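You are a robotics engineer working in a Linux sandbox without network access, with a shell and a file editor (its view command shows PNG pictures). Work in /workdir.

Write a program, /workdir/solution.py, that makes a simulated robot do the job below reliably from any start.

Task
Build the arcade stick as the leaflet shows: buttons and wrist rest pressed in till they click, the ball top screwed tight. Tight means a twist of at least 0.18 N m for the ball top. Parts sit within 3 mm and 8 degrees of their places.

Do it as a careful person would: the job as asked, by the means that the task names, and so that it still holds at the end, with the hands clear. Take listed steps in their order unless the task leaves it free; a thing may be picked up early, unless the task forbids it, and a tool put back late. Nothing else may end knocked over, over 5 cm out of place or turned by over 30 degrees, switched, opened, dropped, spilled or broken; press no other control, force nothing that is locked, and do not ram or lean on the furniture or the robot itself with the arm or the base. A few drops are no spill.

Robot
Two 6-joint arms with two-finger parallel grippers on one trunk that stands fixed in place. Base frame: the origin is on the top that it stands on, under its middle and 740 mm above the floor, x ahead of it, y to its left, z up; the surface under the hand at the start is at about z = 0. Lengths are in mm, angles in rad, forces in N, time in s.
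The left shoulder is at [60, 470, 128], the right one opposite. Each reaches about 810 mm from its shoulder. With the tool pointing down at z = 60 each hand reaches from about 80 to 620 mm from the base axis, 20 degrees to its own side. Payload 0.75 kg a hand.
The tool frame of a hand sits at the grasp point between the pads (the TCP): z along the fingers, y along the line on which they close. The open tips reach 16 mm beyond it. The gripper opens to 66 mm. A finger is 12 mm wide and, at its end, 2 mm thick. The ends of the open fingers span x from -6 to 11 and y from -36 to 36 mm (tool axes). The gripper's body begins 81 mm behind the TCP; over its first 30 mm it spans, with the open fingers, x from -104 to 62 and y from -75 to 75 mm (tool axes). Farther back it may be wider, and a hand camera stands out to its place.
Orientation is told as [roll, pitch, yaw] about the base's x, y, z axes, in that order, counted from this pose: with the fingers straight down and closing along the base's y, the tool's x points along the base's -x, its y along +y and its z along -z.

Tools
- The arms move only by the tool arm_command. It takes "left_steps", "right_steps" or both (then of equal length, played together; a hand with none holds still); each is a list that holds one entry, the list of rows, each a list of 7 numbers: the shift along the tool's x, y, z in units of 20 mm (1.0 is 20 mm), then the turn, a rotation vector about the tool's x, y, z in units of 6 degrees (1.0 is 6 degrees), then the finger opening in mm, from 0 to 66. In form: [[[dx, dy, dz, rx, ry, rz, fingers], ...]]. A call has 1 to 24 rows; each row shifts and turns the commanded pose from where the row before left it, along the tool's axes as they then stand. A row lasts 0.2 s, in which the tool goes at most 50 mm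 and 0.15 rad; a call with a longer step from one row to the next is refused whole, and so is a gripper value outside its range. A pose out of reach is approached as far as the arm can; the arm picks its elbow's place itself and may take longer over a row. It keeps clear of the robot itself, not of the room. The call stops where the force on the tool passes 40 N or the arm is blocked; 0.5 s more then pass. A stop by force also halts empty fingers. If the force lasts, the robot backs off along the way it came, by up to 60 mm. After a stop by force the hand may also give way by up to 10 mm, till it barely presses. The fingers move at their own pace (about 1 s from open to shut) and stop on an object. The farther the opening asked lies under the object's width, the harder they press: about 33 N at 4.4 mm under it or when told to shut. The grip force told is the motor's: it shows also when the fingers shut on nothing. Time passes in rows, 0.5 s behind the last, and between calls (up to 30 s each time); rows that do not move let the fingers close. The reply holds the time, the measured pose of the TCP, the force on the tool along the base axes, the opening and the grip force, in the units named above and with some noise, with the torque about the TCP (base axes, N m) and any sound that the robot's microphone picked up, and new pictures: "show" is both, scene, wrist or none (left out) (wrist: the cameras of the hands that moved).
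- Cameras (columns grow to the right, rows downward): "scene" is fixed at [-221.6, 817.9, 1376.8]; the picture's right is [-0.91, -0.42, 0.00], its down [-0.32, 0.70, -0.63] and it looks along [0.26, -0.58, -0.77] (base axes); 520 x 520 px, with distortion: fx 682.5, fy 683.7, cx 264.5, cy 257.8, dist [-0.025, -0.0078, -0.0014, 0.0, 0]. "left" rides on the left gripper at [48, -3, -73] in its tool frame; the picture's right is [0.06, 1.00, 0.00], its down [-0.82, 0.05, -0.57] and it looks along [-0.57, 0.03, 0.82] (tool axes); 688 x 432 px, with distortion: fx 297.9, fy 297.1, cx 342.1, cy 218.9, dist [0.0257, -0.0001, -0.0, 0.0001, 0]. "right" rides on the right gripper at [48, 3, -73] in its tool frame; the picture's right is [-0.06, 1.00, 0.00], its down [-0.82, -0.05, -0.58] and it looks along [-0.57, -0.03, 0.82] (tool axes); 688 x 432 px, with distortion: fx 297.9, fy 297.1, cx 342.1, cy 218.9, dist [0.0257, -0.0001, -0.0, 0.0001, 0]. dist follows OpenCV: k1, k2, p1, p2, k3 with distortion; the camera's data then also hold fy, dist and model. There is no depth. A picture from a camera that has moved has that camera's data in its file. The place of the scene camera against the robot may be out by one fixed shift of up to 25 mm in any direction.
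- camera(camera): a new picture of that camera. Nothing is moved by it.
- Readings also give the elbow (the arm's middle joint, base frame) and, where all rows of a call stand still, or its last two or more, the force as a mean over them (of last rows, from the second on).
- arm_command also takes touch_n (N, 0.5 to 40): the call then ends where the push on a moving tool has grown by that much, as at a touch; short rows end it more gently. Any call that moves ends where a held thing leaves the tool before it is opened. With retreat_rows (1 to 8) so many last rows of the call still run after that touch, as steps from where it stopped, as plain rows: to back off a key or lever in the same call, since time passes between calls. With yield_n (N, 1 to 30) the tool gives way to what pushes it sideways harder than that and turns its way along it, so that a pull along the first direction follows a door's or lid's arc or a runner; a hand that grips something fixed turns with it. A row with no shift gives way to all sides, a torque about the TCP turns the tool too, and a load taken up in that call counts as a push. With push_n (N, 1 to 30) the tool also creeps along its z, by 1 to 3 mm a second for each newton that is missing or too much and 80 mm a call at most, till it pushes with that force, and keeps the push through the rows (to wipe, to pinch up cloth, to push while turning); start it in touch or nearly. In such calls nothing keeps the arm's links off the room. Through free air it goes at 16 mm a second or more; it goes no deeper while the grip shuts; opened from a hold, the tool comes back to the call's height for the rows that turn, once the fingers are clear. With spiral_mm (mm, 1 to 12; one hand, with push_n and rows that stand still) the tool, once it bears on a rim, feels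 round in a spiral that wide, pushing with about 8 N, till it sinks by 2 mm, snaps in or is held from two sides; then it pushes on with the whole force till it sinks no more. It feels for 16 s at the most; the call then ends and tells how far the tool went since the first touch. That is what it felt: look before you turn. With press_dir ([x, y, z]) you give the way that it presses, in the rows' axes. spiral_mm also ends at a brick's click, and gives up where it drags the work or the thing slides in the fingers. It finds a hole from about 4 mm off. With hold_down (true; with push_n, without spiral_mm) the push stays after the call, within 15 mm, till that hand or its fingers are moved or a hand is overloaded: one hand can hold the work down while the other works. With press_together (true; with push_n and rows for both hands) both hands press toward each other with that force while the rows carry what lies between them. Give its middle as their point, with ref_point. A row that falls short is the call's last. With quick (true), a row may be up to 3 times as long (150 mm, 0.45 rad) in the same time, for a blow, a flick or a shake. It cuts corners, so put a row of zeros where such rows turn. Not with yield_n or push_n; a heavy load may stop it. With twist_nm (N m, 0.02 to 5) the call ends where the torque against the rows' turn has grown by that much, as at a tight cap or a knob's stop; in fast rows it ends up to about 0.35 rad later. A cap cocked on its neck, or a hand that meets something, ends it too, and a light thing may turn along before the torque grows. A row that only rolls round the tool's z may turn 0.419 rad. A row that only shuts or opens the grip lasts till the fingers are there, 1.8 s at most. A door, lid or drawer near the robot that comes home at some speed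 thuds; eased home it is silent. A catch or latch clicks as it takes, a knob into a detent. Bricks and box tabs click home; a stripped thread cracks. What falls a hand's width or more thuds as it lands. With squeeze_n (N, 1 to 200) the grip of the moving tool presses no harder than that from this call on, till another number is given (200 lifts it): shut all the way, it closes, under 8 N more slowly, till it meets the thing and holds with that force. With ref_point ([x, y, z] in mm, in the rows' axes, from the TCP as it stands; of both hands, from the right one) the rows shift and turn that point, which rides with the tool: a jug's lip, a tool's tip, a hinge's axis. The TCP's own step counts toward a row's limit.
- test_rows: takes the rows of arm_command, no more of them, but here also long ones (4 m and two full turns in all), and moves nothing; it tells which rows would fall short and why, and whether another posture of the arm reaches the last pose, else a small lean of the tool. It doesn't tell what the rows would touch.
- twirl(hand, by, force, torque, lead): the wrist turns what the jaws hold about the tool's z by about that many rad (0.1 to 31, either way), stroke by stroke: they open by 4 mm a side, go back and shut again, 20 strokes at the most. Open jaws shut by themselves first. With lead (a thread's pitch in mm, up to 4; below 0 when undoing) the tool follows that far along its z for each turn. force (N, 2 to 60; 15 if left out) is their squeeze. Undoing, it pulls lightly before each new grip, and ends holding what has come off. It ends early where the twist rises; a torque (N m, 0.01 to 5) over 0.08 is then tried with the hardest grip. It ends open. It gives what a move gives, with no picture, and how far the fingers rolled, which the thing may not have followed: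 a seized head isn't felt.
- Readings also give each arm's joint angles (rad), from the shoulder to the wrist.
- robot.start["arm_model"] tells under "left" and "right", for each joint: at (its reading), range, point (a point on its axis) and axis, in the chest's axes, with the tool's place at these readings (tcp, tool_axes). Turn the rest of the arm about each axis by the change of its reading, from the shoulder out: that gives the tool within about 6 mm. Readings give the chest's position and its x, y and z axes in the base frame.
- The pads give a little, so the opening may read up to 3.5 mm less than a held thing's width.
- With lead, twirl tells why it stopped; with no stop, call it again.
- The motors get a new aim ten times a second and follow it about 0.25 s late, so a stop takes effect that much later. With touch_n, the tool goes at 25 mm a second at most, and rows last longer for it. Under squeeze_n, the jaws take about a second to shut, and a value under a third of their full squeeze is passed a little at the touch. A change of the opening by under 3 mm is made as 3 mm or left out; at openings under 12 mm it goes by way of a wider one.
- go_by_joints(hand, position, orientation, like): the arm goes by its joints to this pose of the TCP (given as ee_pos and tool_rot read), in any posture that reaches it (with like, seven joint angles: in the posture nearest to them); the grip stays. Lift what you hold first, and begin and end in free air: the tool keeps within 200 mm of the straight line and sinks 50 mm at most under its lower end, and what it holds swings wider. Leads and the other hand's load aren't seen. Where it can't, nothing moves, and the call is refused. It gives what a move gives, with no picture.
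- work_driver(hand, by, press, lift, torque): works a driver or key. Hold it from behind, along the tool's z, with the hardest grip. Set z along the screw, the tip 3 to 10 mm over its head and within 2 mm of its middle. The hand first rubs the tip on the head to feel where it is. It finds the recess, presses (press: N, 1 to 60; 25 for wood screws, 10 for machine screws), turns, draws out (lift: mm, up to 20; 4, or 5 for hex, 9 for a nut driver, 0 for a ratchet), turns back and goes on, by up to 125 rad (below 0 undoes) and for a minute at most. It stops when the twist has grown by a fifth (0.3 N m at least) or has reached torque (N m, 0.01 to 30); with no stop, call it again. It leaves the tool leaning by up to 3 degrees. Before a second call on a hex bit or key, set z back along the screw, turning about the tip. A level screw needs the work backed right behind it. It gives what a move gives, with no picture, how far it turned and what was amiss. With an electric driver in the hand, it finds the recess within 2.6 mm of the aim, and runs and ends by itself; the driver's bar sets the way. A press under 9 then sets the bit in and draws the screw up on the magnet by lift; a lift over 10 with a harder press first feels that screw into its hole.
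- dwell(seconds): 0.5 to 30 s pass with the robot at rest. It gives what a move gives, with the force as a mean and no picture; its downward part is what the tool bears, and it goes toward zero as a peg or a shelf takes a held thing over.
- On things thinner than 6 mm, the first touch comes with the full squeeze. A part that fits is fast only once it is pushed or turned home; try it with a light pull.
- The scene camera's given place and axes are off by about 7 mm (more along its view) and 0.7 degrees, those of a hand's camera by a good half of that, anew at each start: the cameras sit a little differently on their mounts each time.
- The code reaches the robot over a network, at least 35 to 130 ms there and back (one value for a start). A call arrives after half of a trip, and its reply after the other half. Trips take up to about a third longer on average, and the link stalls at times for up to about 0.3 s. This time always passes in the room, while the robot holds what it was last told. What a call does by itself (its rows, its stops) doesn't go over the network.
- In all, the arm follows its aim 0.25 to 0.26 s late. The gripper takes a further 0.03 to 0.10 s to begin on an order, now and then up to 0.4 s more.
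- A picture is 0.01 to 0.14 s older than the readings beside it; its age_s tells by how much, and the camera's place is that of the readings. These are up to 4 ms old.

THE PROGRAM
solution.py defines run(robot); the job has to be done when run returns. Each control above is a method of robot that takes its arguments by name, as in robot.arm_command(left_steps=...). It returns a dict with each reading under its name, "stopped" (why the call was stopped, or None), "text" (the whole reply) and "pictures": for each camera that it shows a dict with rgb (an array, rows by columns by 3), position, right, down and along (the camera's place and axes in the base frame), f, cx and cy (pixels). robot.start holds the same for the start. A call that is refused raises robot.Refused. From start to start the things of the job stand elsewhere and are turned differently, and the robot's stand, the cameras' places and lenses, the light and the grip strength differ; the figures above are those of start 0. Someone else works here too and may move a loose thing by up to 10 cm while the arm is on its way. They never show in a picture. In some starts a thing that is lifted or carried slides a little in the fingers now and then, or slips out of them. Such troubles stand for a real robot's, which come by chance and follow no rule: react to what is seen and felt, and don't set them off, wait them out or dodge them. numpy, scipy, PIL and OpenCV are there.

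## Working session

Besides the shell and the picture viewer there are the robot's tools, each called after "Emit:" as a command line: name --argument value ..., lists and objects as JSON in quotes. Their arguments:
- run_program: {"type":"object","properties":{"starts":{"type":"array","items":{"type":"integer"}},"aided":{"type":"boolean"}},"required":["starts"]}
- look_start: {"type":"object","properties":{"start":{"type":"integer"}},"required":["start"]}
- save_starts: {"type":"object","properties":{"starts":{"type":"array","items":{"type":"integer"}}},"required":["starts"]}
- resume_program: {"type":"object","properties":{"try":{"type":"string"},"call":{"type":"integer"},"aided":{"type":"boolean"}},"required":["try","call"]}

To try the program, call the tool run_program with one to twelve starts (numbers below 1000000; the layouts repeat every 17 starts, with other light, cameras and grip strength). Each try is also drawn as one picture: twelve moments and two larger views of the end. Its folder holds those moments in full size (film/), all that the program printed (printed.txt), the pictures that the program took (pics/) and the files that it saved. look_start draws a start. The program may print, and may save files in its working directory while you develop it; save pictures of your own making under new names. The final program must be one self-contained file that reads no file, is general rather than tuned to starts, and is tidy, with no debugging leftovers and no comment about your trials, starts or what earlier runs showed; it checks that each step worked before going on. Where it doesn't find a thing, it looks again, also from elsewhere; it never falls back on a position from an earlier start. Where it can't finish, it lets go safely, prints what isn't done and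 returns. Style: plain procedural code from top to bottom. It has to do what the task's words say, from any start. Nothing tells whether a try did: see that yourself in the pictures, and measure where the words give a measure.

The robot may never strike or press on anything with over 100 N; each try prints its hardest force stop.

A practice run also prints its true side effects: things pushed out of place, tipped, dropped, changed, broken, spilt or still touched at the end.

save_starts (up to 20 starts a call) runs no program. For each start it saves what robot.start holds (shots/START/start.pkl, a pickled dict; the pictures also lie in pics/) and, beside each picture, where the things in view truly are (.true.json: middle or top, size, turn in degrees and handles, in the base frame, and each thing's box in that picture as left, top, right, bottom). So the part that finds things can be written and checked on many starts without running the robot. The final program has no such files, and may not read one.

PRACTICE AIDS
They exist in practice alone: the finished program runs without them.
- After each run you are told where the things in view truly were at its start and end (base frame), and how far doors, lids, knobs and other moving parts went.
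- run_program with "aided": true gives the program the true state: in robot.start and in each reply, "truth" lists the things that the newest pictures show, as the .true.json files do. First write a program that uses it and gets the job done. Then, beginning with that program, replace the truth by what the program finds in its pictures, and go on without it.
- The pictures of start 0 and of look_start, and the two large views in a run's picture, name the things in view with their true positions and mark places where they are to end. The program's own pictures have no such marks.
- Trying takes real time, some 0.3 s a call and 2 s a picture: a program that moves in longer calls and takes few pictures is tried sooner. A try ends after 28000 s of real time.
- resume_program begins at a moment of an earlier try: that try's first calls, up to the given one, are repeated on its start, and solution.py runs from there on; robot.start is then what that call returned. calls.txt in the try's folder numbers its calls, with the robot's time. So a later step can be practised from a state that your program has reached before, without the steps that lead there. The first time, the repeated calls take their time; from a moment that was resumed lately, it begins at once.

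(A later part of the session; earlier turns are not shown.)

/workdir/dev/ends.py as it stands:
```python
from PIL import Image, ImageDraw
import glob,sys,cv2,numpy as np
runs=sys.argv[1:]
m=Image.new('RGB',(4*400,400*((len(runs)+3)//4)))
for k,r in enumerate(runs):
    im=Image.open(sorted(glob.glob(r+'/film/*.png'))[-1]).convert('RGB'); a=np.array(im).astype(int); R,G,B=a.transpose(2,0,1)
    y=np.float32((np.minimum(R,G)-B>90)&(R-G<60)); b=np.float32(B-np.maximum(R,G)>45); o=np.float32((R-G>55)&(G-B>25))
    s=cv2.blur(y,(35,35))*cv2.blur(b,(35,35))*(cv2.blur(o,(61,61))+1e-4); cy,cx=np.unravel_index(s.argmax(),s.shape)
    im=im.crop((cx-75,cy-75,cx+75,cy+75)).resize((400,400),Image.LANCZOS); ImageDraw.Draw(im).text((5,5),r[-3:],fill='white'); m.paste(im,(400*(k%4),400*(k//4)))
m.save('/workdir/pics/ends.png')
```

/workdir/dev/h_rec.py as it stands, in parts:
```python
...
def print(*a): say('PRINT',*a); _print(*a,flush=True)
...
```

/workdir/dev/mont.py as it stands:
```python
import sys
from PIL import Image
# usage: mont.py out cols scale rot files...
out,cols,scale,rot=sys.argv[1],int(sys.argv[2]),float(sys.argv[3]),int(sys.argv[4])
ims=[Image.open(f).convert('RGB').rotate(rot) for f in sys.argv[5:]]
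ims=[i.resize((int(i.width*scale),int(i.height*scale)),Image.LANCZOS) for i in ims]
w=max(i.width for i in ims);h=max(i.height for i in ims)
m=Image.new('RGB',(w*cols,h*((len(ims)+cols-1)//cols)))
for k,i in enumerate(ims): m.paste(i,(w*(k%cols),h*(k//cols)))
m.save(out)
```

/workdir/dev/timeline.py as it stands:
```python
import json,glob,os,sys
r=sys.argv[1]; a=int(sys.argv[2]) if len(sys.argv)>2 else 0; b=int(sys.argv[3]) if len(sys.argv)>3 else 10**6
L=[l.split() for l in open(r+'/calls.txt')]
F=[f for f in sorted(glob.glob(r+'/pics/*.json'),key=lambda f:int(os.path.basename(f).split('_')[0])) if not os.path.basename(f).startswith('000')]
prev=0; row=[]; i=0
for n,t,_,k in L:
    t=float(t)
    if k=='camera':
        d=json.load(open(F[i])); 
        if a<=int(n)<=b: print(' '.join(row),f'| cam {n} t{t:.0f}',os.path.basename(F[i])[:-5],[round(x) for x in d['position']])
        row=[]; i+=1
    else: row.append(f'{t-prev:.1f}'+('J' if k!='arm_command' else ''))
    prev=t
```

```bash
cd /workdir; grep -l "slipped" runs/*/printed.txt | while read f; do echo "$f: $(grep slipped $f | tr '\n' ' ')"; done; for r in runs/*start218 runs/*start223 runs/*start246; do echo $r; python3 dev/timeline.py $r | grep -n -B3 -A3 "left \[4[012][0-9], 1[5-7][0-9], 2[56]" | head -24; done
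```

```text
runs/031_start108/printed.txt: The sleeve slipped out of the fingers. 
runs/036_start121/printed.txt: The dust disc slipped out of the fingers. 
runs/041_start144/printed.txt: The dust disc slipped out of the fingers. 
runs/048_start171/printed.txt: The white menu button slipped out of the fingers. The green menu button slipped out of the fingers. The blue arcade button slipped out of the fingers. The yellow arcade button slipped out of the fingers. The red arcade button slipped out of the fingers. The red arcade button slipped out of the fingers. The sleeve slipped out of the fingers. 
runs/048_start173/printed.txt: The blue arcade button slipped out of the fingers. The yellow arcade button slipped out of the fingers. The red arcade button slipped out of the fingers. The red arcade button slipped out of the fingers. The blue arcade button slipped out of the fingers. The yellow arcade button slipped out of the fingers. The dust disc slipped out of the fingers. The ball top slipped out of the fingers. 
runs/048_start180/printed.txt: The white menu button slipped out of the fingers. The green menu button slipped out of the fingers. The red arcade button slipped out of the fingers. The blue arcade button slipped out of the fingers. The yellow arcade button slipped out of the fingers. The wrist rest slipped out of the fingers. The sleeve slipped out of the fingers. The dust disc slipped out of the fingers. The ball top slipped out of the fingers. 
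runs/051_start192/printed.txt: The ball top slipped out of the fingers. 
runs/056_start178/printed.txt: The wrist rest slipped out of the fingers. 
runs/058_start218/printed.txt: The ball top slipped out of the fingers. 
runs/059_start223/printed.txt: The ball top slipped out of the fingers. 
runs/069_start246/printed.txt: The ball top slipped out of the fingers. 
runs/072_start255/printed.txt: The ball top slipped out of the fingers. 
runs/073_start259/printed.txt: The dust disc slipped out of the fingers. 
runs/058_start218
52-1.2 1.0 1.0 1.0 0.9 1.0 1.0 0.9 1.8 1.0 1.0 1.1 1.0 1.0 1.1 1.2 1.1 1.0 1.1 1.0 1.2 1.0 1.3 2.8 1.4 | cam 452 t626 499_right [281, -164, 197]
53-4.1 | cam 454 t631 501_right [199, -514, 140]
54-1.0 2.2 1.2 1.6 1.8 4.1 4.4 | cam 462 t647 509_right [273, -62, 258]
55:1.0 | cam 464 t648 511_left [412, 166, 253]
56:3.8 | cam 466 t652 513_left [412, 166, 253]
57-5.5 1.4 4.5 1.7 5.4 4.7 | cam 473 t675 521_left [349, 28, 223]
58-5.4 1.8 | cam 476 t683 524_left [328, -24, 226]
59-5.3 3.8 | cam 479 t692 527_right [233, -9, 145]
60-1.0 2.3 1.2 1.2 1.4 1.4 1.0 1.6 2.1 0.8J 2.4 4.4 | cam 492 t713 541_right [272, -63, 258]
61:1.0 | cam 494 t714 543_left [412, 168, 254]
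62:3.8 | cam 496 t718 545_left [412, 168, 254]
63:5.5 1.7 | cam 499 t725 548_left [412, 167, 254]
64-4.5 | cam 501 t730 551_right [326, -53, 320]
65-15.3 1.8 1.2 1.1 1.2 1.4 2.4 4.2 3.4 | cam 511 t762 561_left [179, 26, 155]
66-1.0 2.6 1.2 1.0 1.0 1.5 2.0 | cam 519 t772 570_left [166, 22, 141]
67-4.2 2.0 1.2 1.1 1.8 1.4 2.2 5.7 4.0 | cam 529 t796 580_right [136, -12, 134]
68-1.1 2.4 1.2 1.1 1.0 1.6 2.0 2.4 4.4 | cam 539 t813 591_right [273, -65, 259]
69:1.1 | cam 541 t814 593_left [411, 168, 254]
70:3.9 | cam 543 t818 595_left [411, 167, 254]
71:5.6 1.8 | cam 546 t825 598_left [412, 167, 254]
72-4.5 5.5 1.8 | cam 550 t837 602_right [279, -99, 196]
73-1.1 1.0 1.0 0.9 1.6 1.0 1.2 0.9 1.4 1.4 2.1 1.4 | cam 563 t852 615_right [295, -89, 218]
74-5.4 2.8 | cam 566 t860 619_right [357, -117, 206]
runs/059_start223
runs/069_start246
59-1.1 1.0 1.2 1.2 1.0 0.9 1.2 1.0 1.0 1.5 7.7 1.3 2.8 0.8J 1.6 | cam 506 t752 553_right [170, -184, 207]
60-4.1 | cam 508 t756 555_right [337, -411, 136]
61-1.1 2.4 1.2 1.6 2.0 3.6 4.6 | cam 516 t773 563_right [271, -72, 270]
62:1.0 | cam 518 t774 565_left [417, 176, 259]
63:3.8 | cam 520 t778 567_left [418, 176, 259]
64-3.7 4.6 1.8 3.4 4.7 | cam 526 t796 574_left [357, 38, 229]
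65-5.4 1.8 | cam 529 t804 577_left [329, -10, 232]
66-5.1 3.6 | cam 532 t812 580_right [283, -64, 148]
67-1.1 2.2 1.2 1.0 1.2 1.1 1.6 2.4 0.8J 2.4 4.7 | cam 544 t832 593_right [274, -70, 258]
68:1.1 | cam 546 t833 595_left [415, 177, 262]
69:3.8 | cam 548 t837 597_left [416, 176, 262]
70:5.5 1.8 | cam 551 t844 600_left [416, 176, 262]
71-4.7 | cam 553 t849 602_right [335, -67, 313]
72-7.2 1.2 1.8 1.2 1.2 1.3 1.4 2.0 4.3 | cam 563 t871 612_right [331, -310, 75]
73-1.1 2.2 1.2 0.9 1.6 1.8 | cam 570 t880 620_right [331, -340, 70]
74-6.1 2.0 1.1 1.2 1.4 1.4 2.2 2.5 | cam 579 t898 629_right [284, -434, 139]
75-1.1 2.2 1.2 1.5 1.8 3.6 4.7 | cam 587 t914 637_right [271, -69, 257]
76:1.1 | cam 589 t915 639_left [417, 178, 260]
77:3.9 | cam 591 t919 641_left [417, 177, 260]
78:5.7 1.7 | cam 594 t927 645_left [417, 177, 260]
79-4.7 4.9 | cam 597 t936 648_right [161, -176, 196]
80-1.1 1.0 1.1 1.0 0.9 1.0 1.4 1.0 1.0 1.2 3.9 1.6 2.0 1.4 | cam 612 t956 663_right [181, -115, 204]
81-5.5 2.8 | cam 615 t964 666_right [245, -131, 208]
```

```bash
cd /workdir && ls runs/073_start259/pics | grep -E "^(45[6-9]|4[6-9][0-9]|500)_.*png"; sed -n '419,436p' runs/073_start259/calls.txt; python3 dev/mont.py pics/s259.png 2 0.9 0 runs/073_start259/pics/{458_right,468_right,480_right,497_right}.png
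```

```text
456_right.png
458_right.png
468_right.png
480_right.png
497_right.png
500_right.png
419 603.5 s arm_command
420 606.2 s arm_command
421 606.3 s camera
422 607.5 s arm_command
423 608.5 s arm_command
424 609.6 s arm_command
425 610.1 s arm_command
426 611.1 s arm_command
427 612.6 s arm_command
428 615.7 s arm_command
429 618.3 s arm_command
430 619.2 s go_by_joints
431 620.6 s arm_command
432 622.0 s arm_command
433 622.1 s camera
434 623.6 s arm_command
435 624.7 s arm_command
436 625.8 s arm_command
```

View /workdir/pics/s259.png

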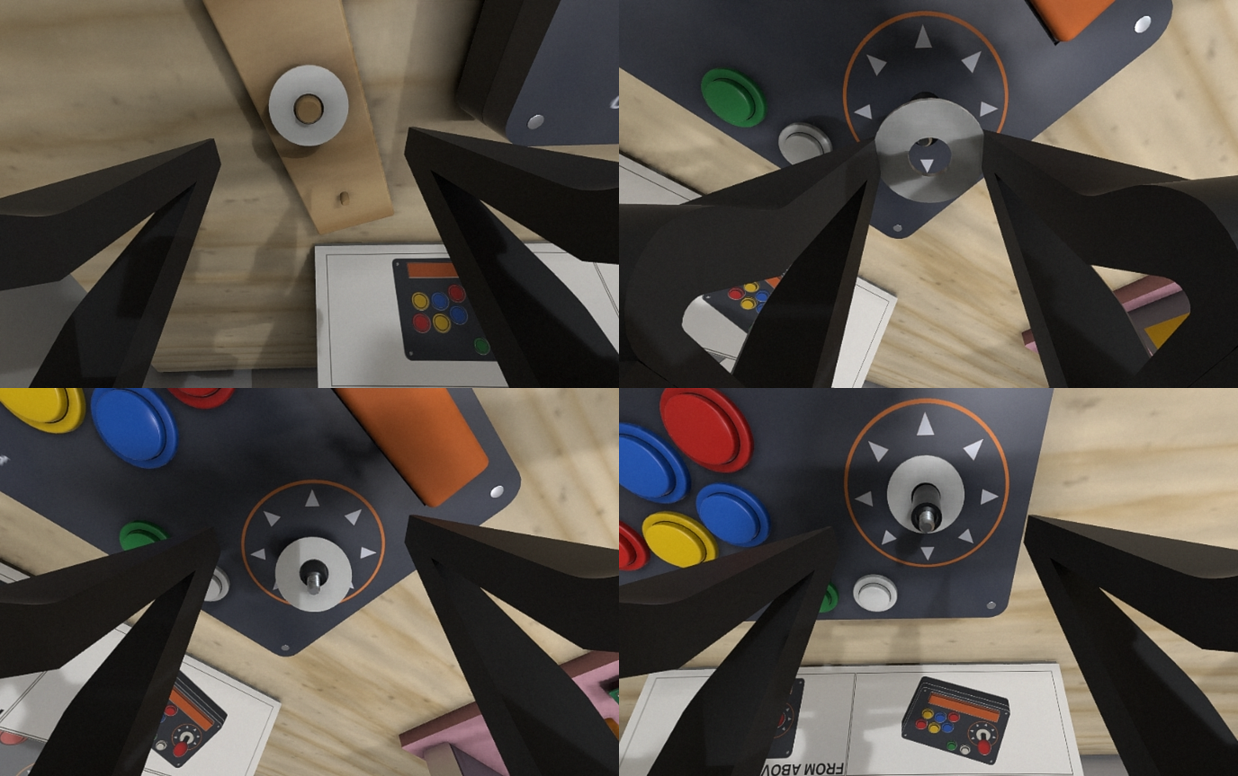

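```bash
cd /workdir && python3 dev/timeline.py runs/059_start223 | tail -32 | head -22; python3 dev/timeline.py runs/051_start192 | tail -34 | head -24; sed -n 1892,1965p solution.py; sed -n 2124,2222p solution.py
```

```text
11.8 1.8 1.2 1.1 1.2 1.4 2.3 5.5 1.9 2.8 | cam 593 t944 647_left [238, 287, 330]
1.8 | cam 595 t946 649_left [231, 208, 327]
1.7 | cam 597 t948 651_left [111, 262, 330]
2.1 | cam 599 t950 653_left [160, 58, 324]
3.1 3.8 | cam 602 t957 656_right [328, -137, 326]
1.2 | cam 604 t958 658_right [326, -66, 326]
1.9 | cam 606 t960 660_right [143, -149, 327]
2.0 | cam 608 t962 663_right [166, -67, 326]
2.0 | cam 610 t964 665_right [157, -289, 326]
6.7 | cam 612 t971 667_right [115, -145, 140]
1.1 2.7 1.2 1.0 1.7 1.8 2.7 4.5 | cam 621 t988 676_right [279, -74, 270]
1.1 | cam 623 t989 678_left [413, 172, 248]
3.9 | cam 625 t993 680_left [414, 171, 249]
5.5 1.8 | cam 628 t1001 683_left [414, 171, 249]
4.5 | cam 630 t1006 685_right [340, -68, 309]
14.0 1.8 1.2 1.3 1.4 1.5 2.4 4.2 3.5 | cam 640 t1037 696_left [150, 28, 150]
1.1 2.5 1.2 1.1 1.6 2.0 | cam 647 t1046 703_left [136, 24, 134]
3.3 2.1 1.2 1.2 1.5 1.4 2.3 5.2 3.9 | cam 657 t1069 713_right [139, -17, 143]
1.1 2.4 1.3 1.0 1.7 2.0 2.5 4.4 | cam 666 t1085 723_right [280, -72, 261]
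1.1 | cam 668 t1086 725_left [414, 171, 246]
3.9 | cam 670 t1091 727_left [414, 171, 246]
5.7 1.8 | cam 673 t1098 730_left [414, 170, 246]
1.2 | cam 774 t1176 833_right [336, -73, 320]
1.8 | cam 776 t1178 835_right [150, -151, 324]
1.8 | cam 778 t1180 837_right [173, -73, 321]
2.0 | cam 780 t1182 839_right [162, -292, 324]
10.4 | cam 782 t1192 841_right [409, -181, 143]
1.1 2.2 1.2 1.0 1.2 1.6 2.0 2.5 4.4 | cam 792 t1210 851_right [288, -79, 254]
1.1 | cam 794 t1211 853_left [414, 172, 266]
3.9 | cam 796 t1215 855_left [415, 172, 267]
5.6 1.8 | cam 799 t1222 859_left [415, 171, 267]
4.5 | cam 801 t1227 861_right [347, -74, 312]
14.2 1.6 1.6 2.0 1.0 2.2 1.4 2.0 4.0 4.1 | cam 812 t1261 872_left [183, 32, 149]
4.2 3.9 | cam 815 t1269 875_right [176, -24, 142]
1.1 2.0 1.4 1.1 1.3 1.7 2.0 | cam 823 t1280 883_right [176, -24, 127]
4.2 1.6 1.4 1.4 1.8 1.4 2.2 5.1 | cam 832 t1299 893_right [213, -2, 148]
1.6 2.8 1.2 1.6 2.0 3.4 4.6 | cam 840 t1316 901_right [287, -80, 256]
1.1 | cam 842 t1318 903_left [414, 171, 266]
3.8 | cam 844 t1321 905_left [414, 171, 266]
5.5 1.8 | cam 847 t1329 908_left [414, 170, 266]
4.5 | cam 849 t1333 910_right [347, -71, 308]
6.3 1.8 1.2 1.1 1.8 1.4 2.4 3.2 | cam 858 t1353 919_right [177, -25, 142]
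1.3 2.2 1.2 1.0 1.6 2.0 2.4 4.4 | cam 867 t1369 929_right [289, -78, 258]
1.1 | cam 869 t1370 931_left [415, 172, 265]
4.0 | cam 871 t1374 933_left [415, 172, 265]
5.5 1.8 | cam 874 t1382 936_left [415, 171, 265]
def line_up(world, part):
    """Carries a part over its seat and looks at both; gives the tool's pose that seats it, or None."""
    arm, kind, unseen = world["right"], part["kind"], 0
    for attempt in range(4):
        options = seat_options(world, part)
        if not options:
            return None
        tool = options[min(2 * attempt, len(options) - 1)]
        arrived = travel(world, arm, shifted(tool, (HEIGHTS[kind][0] + 15 + 25 * unseen) * UP), part)
        if not still_holds(arm, part):
            return None
        if not arrived:
            continue
        view = look(arm)
        hold = measure_hold(view, part)
        if hold is None:
            return None
        part["hold"], case = hold, see_case(world, view, world["parts"])
        if not can_build(world, arm, kind, hold, 0.06):
            return None
        if case is not None:
            axes = turn_onto(tool[:3, :3] @ hold[:3, 2], UP) @ tool[:3, :3]
            if kind == "wrist rest":
                axes = turn(UP * wrapped(2 * (yaw_of(case) - yaw_of(pose(axes=axes) @ hold))) / 2) @ axes
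            return pose(carry(case, part["seat"]) - axes @ hold[:3, 3], axes)
        unseen += 1
        if unseen == 2:
            world["case lost"] = True
            return None
    return None


def feel_for_seat(arm):
    """Pushes a part that bears on a rim down; where it does not give, the hand feels round for the seat."""
    before = tool_pose(arm)[2, 3]
    push_along(arm, [(0, 0)] * 4, push_n=8)
    if before - tool_pose(arm)[2, 3] > 3:
        push_along(arm, [(0, 0)] * 6, push_n=8)
    else:
        push_along(arm, [(0, 0)] * 2, push_n=8, spiral_mm=4)


def slide_in(arm):
    """Works the far end of the wrist rest into the recess, then slides it along until the recess's end stops it."""
    wiggle, start = [(0, 1.5), (0, 1.5), (0, -2), (0, -2), (0, -2), (0, 1.5), (0, 1.5)], tool_pose(arm)
    push_along(arm, [(0, 0)] * 3 + wiggle + [(-2, 0)] * 6, push_n=5)
    for slid in range(12, 30, 3):
        if arm["force"] @ start[:3, 0] > 16 or slid + (inverse(start) @ tool_pose(arm))[0, 3] > 15:
            break
        push_along(arm, [(-1.5, 0)] * 2, push_n=5)
    push_along(arm, [(2, 0)] * 3 + wiggle + [(0, 0)], push_n=5)


def insert(world, part, tool):
    """Lowers a lined-up part into its seat and, if it goes in, lets go."""
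    arm, entry = world["right"], HEIGHTS[part["kind"]][0]
    release = release_room(map_heights(world, part), part, tool)[0]
    start = tool @ REST_APPROACH if part is world["rest"] else tool
    move(arm, shifted(start, (entry + 12) * UP), 15)
    settle(arm, shifted(start, (entry + 4) * UP), 0.3)
    down = lower(arm, start, entry + 1.5, release)
    if part is world["rest"]:
        slide_in(arm)
    elif not down and still_holds(arm, part):
        feel_for_seat(arm)
    if not still_holds(arm, part) or tool_pose(arm)[2, 3] - tool[2, 3] > release + 2.2:
        withdraw(arm, (entry + 15) * UP)
        return
    set_grip(arm, arm["width"] + 9)
    part["hold"] = None
    withdraw(arm, (tool[2, 3] + entry + 30 - tool_pose(arm)[2, 3]) * UP)


def wears_sleeve(view, case):
def install(world, part):
    """Puts the part that the right hand holds in its seat; tells whether it left the hand there."""
    arm, is_ball = world["right"], part["kind"] == "ball top"
    if is_ball and not (inspect_ball(world, part) and can_build(world, arm, "ball top", part["hold"], 0.06)):
        return False
    tool = line_up(world, part)
    if tool is not None:
        (set_on_stud if is_ball else insert)(world, part, tool)
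    return part["hold"] is None and np.hypot(*(tool_pose(arm)[:3, 3] - carry(world["case"], part["seat"]))[:2]) < 30


def make_fast(world, part):
    """Makes sure that a part lies in its seat, and presses or screws it home; tells whether it is built in."""
    arm, kind = world["right"], part["kind"]
    seat = carry(world["case"], part["seat"])
    make_way(world, arm)
    set_grip(arm, OPEN)
    places = [pose(seat + 65 * UP + aside * axes[:, 0], axes)
              for aside in (0, 30) for axes in map(tool_axes, YAWS[::3])]
    places = sorted((place for place in places if ease(arm, place) is not None), key=lambda place: ease(arm, place))
    over_it, efforts = np.linalg.norm(tool_pose(arm)[:3, 3] - seat) < 90, 0
    for place in [None] * int(over_it) + places[:5:2]:
        if place is not None and not travel(world, arm, place):
            continue
        if is_seated(world, look(arm), part):
            if screw_home(world, part) if kind == "ball top" else kind not in CLICKING or press(world, part):
                return True
            efforts, arm["grip"] = efforts + 1, OPEN
            if efforts == 2 and kind != "ball top":
                break
        elif kind == "dust disc":
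            level_disc(world)
    part["last seen"] = seat
    return False


def build_in(world, part):
    """Takes a part, by way of the table where it must change hands or be righted, and builds it in."""
    world["right"]["heard"].clear()
    for attempt in range(31):
        if world["case lost"]:
            find_case_again(world)
        elif attempt % 8 == 7:
            # What keeps failing may be another thing that looks like the part.
            look_all_over(world, VARIATIONS[-1 - attempt // 8])
        if part["frame"] is None:
            search(world, part)
            if in_own_seat(world, part) and make_fast(world, part):
                return
            if in_own_seat(world, part) and part["kind"] not in CLICKING:
                part["frame"] = None
                continue
        on_top = [other for other in world["parts"] if part is world["rest"] and other is not part
                  and other["frame"] is not None and beyond_edge(part["frame"], REST_HALF, other["frame"][:3, 3]) < 2]
        taken = on_top[0] if on_top else part
        arm = fetch(world, taken)
        if arm is None:
            continue
        if taken is part and can_build(world, arm, part["kind"], part["hold"]) and install(world, part):
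            if make_fast(world, part):
                return
        put_away(world, arm, taken)
    raise Unfinished(f"the {part['name']} could not be built in")


def look_round(world):
    """Calibrates the arms and maps the table."""
    views, world["case"] = survey(world["right"], world["left"])
    world["clutter"], wall = map_clutter(views, world["case"])
    world["right"]["elbow limit"] = wall - 90
    world["board"] = find_board(world, views)
    find_parts(world, views, world["parts"])


def let_go(arm):
    """Opens a hand, low over whatever is under it if it still holds a part, and parks it."""
    if arm["grip"] == 0 and arm["width"] > 5:
        move(arm, shifted(tool_pose(arm), (17 - tool_pose(arm)[2, 3]) * UP), 5, touch_n=8)
    set_grip(arm, OPEN)
    withdraw(arm, 30 * UP)
    park(arm)


def run(robot):
    """Builds the arcade stick, and says so or says what is not done."""
    parts = list_parts()
    world = {"right": make_arm(robot, "right"), "left": make_arm(robot, "left"), "case lost": False, "parts": parts,
             "rest": next(part for part in parts if part["kind"] == "wrist rest")}
    try:
        look_round(world)
        for part in parts:
            build_in(world, part)
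            part["built"], part["frame"] = True, None
    except (Unfinished, robot.Refused) as trouble:
        print(f"Stopped: {trouble}. Not built in: {', '.join(part['name'] for part in parts if not part['built'])}.")
    else:
        print(f"The arcade stick is built. The ball top is tight at {parts[-1]['twist']:.2f} N m.")
    for arm in (world["right"], world["left"]):
        let_go(arm)
```

```bash
cd /workdir && cat > solution.py <<'EOF'
def run(robot):
    # diagnostic: the same roll as the program's, at a third of the speed, with the opening read on the way
    for k in range(11):
        r = robot.arm_command(right_steps=[[[0, 0, 0, 0, 0, -0.44, 0]] * 8], show="wrist")
        print(k, r["time_s"], r["right_width"], r["right_gripper_force"], r["right_joint angles"][-1], r["stopped"])
        if r["stopped"]:
            print(r["text"])
            break
EOF
```

```text
(no output)
```

Emit:
resume_program --try "072_start255" --call 459

```text
start 255: the program ran to its end; ended at 674 s after 4 calls; force stops 0; side effects: none; picture: runs/074_start255/film.png
truly, at the start (base frame, mm): arcade stick case middle [154.0, -208.0, 44.0], turned -175.0 degrees; lever sleeve middle [217.0, -345.0, 13.0], turned -124.0 degrees; dust disc middle [227.0, -411.0, 28.0], turned -95.0 degrees; arcade button middle [237.0, 27.0, 12.0], turned -152.0 degrees; arcade button middle [96.0, 42.0, 12.0], turned 152.0 degrees; arcade button middle [99.0, -18.0, 12.0], turned 147.0 degrees; arcade button middle [232.0, -61.0, 12.0], turned 74.0 degrees; arcade button middle [471.0, 121.0, 12.0], turned 149.0 degrees; arcade button middle [419.0, 34.0, 12.0], turned 85.0 degrees; menu button middle [164.0, 101.0, 12.0], turned 168.0 degrees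; menu button middle [321.0, 58.0, 12.0], turned 38.0 degrees; wrist rest middle [369.0, -233.0, 8.0], turned -88.0 degrees; ball top middle [341.0, -110.0, 16.0], turned 38.0 degrees; solid state drive middle [275.0, 182.0, 54.0], turned -90.0 degrees; solid state drive middle [275.0, 225.0, 54.0], turned -90.0 degrees; processor middle [190.0, 205.0, 28.0], turned -90.0 degrees
truly, at the end (base frame, mm): arcade stick case middle [154.0, -208.0, 44.0], turned -175.0 degrees; lever sleeve middle [233.0, -208.0, 63.0], turned 158.0 degrees; dust disc middle [233.0, -207.0, 51.0], turned -53.0 degrees; arcade button middle [105.0, -204.0, 46.0], turned 154.0 degrees; arcade button middle [103.0, -242.0, 46.0], turned 140.0 degrees; arcade button middle [66.0, -246.0, 46.0], turned -170.0 degrees; arcade button middle [139.0, -187.0, 46.0], turned 62.0 degrees; arcade button middle [136.0, -225.0, 46.0], turned 75.0 degrees; arcade button middle [68.0, -207.0, 46.0], turned 86.0 degrees; menu button middle [205.0, -270.0, 46.0], turned 154.0 degrees; menu button middle [168.0, -274.0, 46.0], turned 23.0 degrees; wrist rest middle [149.0, -142.0, 54.0], turned -175.0 degrees; ball top middle [257.0, 72.0, 27.0], turned 70.0 degrees; solid state drive middle [275.0, 182.0, 54.0], turned -90.0 degrees; twin-fan graphics card middle [396.0, 268.0, 62.0], turned -90.0 degrees; solid state drive middle [275.0, 225.0, 54.0], turned -90.0 degrees
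0 667.2 31.0 33.0 1.674 None
1 669.5 31.0 32.8 1.293 None
2 671.7 31.0 33.1 0.934 None
3 673.8 0.0 12.5 0.574 stopped in row 8 (right hand): the held thing left the tool; the commanded pose is now the measured one
time_s: 673.8
left_ee_pos: [385.3, 87.6, 264.4]
left_tool_rot: [-0.035, -1.033, -2.014]
left_wrist_force: [-1.9, 0.2, -0.8]
left_ft_torque: [0.04, 0.01, -0.01]
left_width: 66.0
left_gripper_force: 0.1
left_joint angles: [0.518, 0.38, 0.0, 1.25, 1.035, 1.511, -1.585]
left_elbow: [205.0, 387.8, 384.9]
right_ee_pos: [332.8, -2.1, 262.5]
right_tool_rot: [0.689, -0.796, 0.181]
right_wrist_force: [0.0, -1.0, -0.8]
right_ft_torque: [0.13, -0.04, -0.04]
right_width: 0.0
right_gripper_force: 12.5
right_joint angles: [1.045, 0.063, 0.0, 1.686, -0.016, 0.393, 0.574]
right_elbow: [98.9, -402.1, 423.9]
right joints allow a turn about the tool's z of: [2.443, -3.665]
chest position: [-0.1, -0.1, 128.1]
chest axes: [[1.0, 0.0, 0.0], [0.0, 1.0, 0.0], [0.0, 0.0, 1.0]]
heard: thud
stopped in row 8 (right hand): the held thing left the tool; the commanded pose is now the measured one
```

```bash
cd /workdir && ls runs/074_start255/pics | tail -14; python3 dev/mont.py pics/s255b.png 3 0.65 0 runs/072_start255/pics/502_right.png $(ls runs/074_start255/pics/*right.png | tail -4)
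```

```text
507_left.json
507_left.png
508_right.json
508_right.png
509_right.json
509_right.png
510_right.json
510_right.png
511_right.json
511_right.png
```

View /workdir/pics/s255b.png

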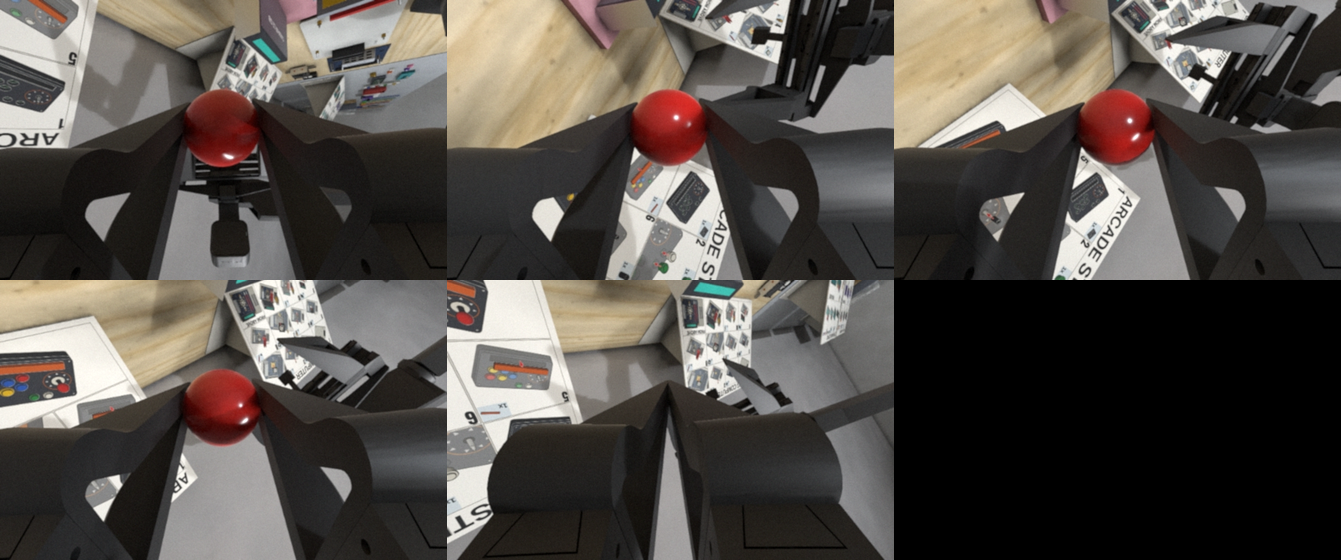

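```bash
cd /workdir && cp dev/plain_069.py solution.py && cmp solution.py runs/073_start259/solution.py && cmp solution.py runs/069_start244/solution.py && echo "restored, identical to the tried program" && python3 -c "import ast;ast.parse(open('solution.py').read())" && grep -n -i "open(\|pickle\|truth\|imwrite\|\.save(\|start [0-9]\|trial" solution.py; sed -n 1,30p solution.py; python3 dev/ends.py runs/072_start255 runs/072_start256 runs/072_start257 runs/072_start258 runs/073_start259; for r in runs/069_* runs/070_* runs/071_* runs/072_* runs/073_*; do echo "$r: $(tr '\n' ' ' < $r/printed.txt)"; done
```

```text
restored, identical to the tried program
"""Builds the arcade stick as its leaflet shows.

The arms' readings are degrees off, so both arms are first calibrated against the case with their
hand cameras. Each part is then found, taken, measured in the fingers, set in its place and checked.
The right hand builds; the left one brings it what lies out of its reach and looks for the ball's hole.

Lengths are in mm and angles in rad. Poses are 4 x 4 matrices in the base frame unless named otherwise.
Four kinds of dict hold the state:
    arm    one arm's model, calibration, last readings and commanded joint angles ("aim")
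    view   a hand camera's picture with the poses of the camera and the tool
    part   a part's kind, colour and seat, and its pose at rest ("frame") or in the tool frame ("hold")
    world  both arms, the parts, the poses of the case and the peg board, and a map of all else
"""
from itertools import product

import cv2
import numpy as np
from scipy.ndimage import map_coordinates
from scipy.optimize import least_squares
from scipy.spatial.transform import Rotation

UP = np.array([0.0, 0.0, 1.0])
TOOL_DOWN = np.diag([-1.0, 1.0, -1.0])


class Unfinished(Exception):
    """A step of the job that cannot be done."""


# ---------------------------------------------------------------- geometry
runs/069_start244: The arcade stick is built. The ball top is tight at 0.35 N m. 
runs/069_start245: The views of the case do not agree; looking again. The arcade stick is built. The ball top is tight at 0.37 N m. 
runs/069_start246: The ball top slipped out of the fingers. The arcade stick is built. The ball top is tight at 0.31 N m. 
runs/069_start260: The arcade stick is built. The ball top is tight at 0.43 N m. 
runs/070_start247: The arcade stick is built. The ball top is tight at 0.27 N m. 
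runs/070_start248: The arcade stick is built. The ball top is tight at 0.29 N m. 
runs/070_start249: The views of the case do not agree; looking again. The arcade stick is built. The ball top is tight at 0.35 N m. 
runs/070_start250: The arcade stick is built. The ball top is tight at 0.30 N m. 
runs/071_start251: The arcade stick is built. The ball top is tight at 0.35 N m. 
runs/071_start252: The arcade stick is built. The ball top is tight at 0.32 N m. 
runs/071_start253: The arcade stick is built. The ball top is tight at 0.31 N m. 
runs/071_start254: The arcade stick is built. The ball top is tight at 0.32 N m. 
runs/072_start255: The ball top slipped out of the fingers. The arcade stick is built. The ball top is tight at 0.30 N m. 
runs/072_start256: The arcade stick is built. The ball top is tight at 0.30 N m. 
runs/072_start257: The arcade stick is built. The ball top is tight at 0.40 N m. 
runs/072_start258: The arcade stick is built. The ball top is tight at 0.32 N m. 
runs/073_start259: The dust disc slipped out of the fingers. The arcade stick is built. The ball top is tight at 0.34 N m. 
```

View /workdir/pics/ends.png

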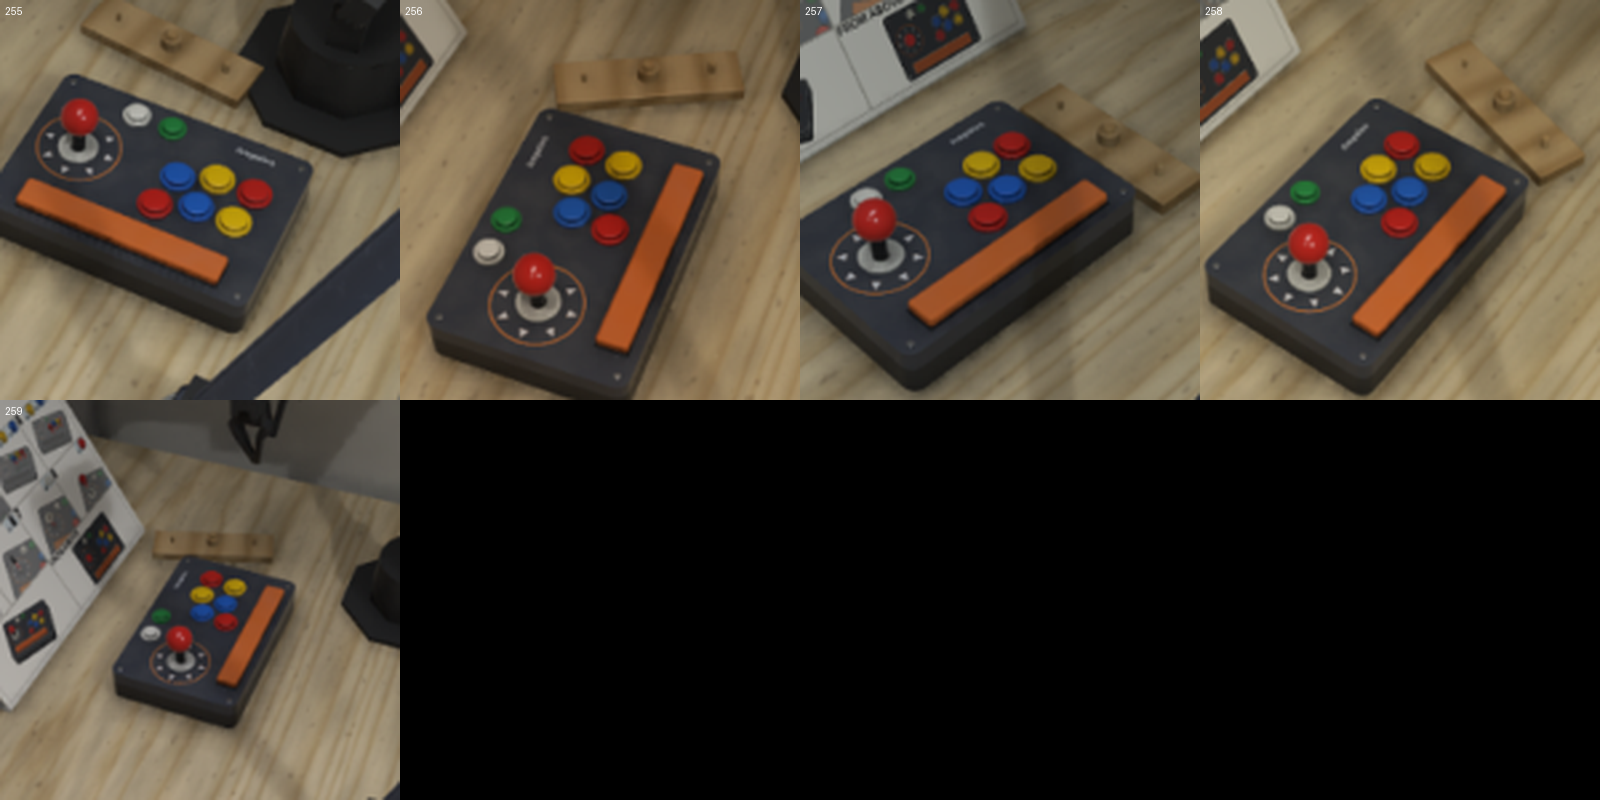

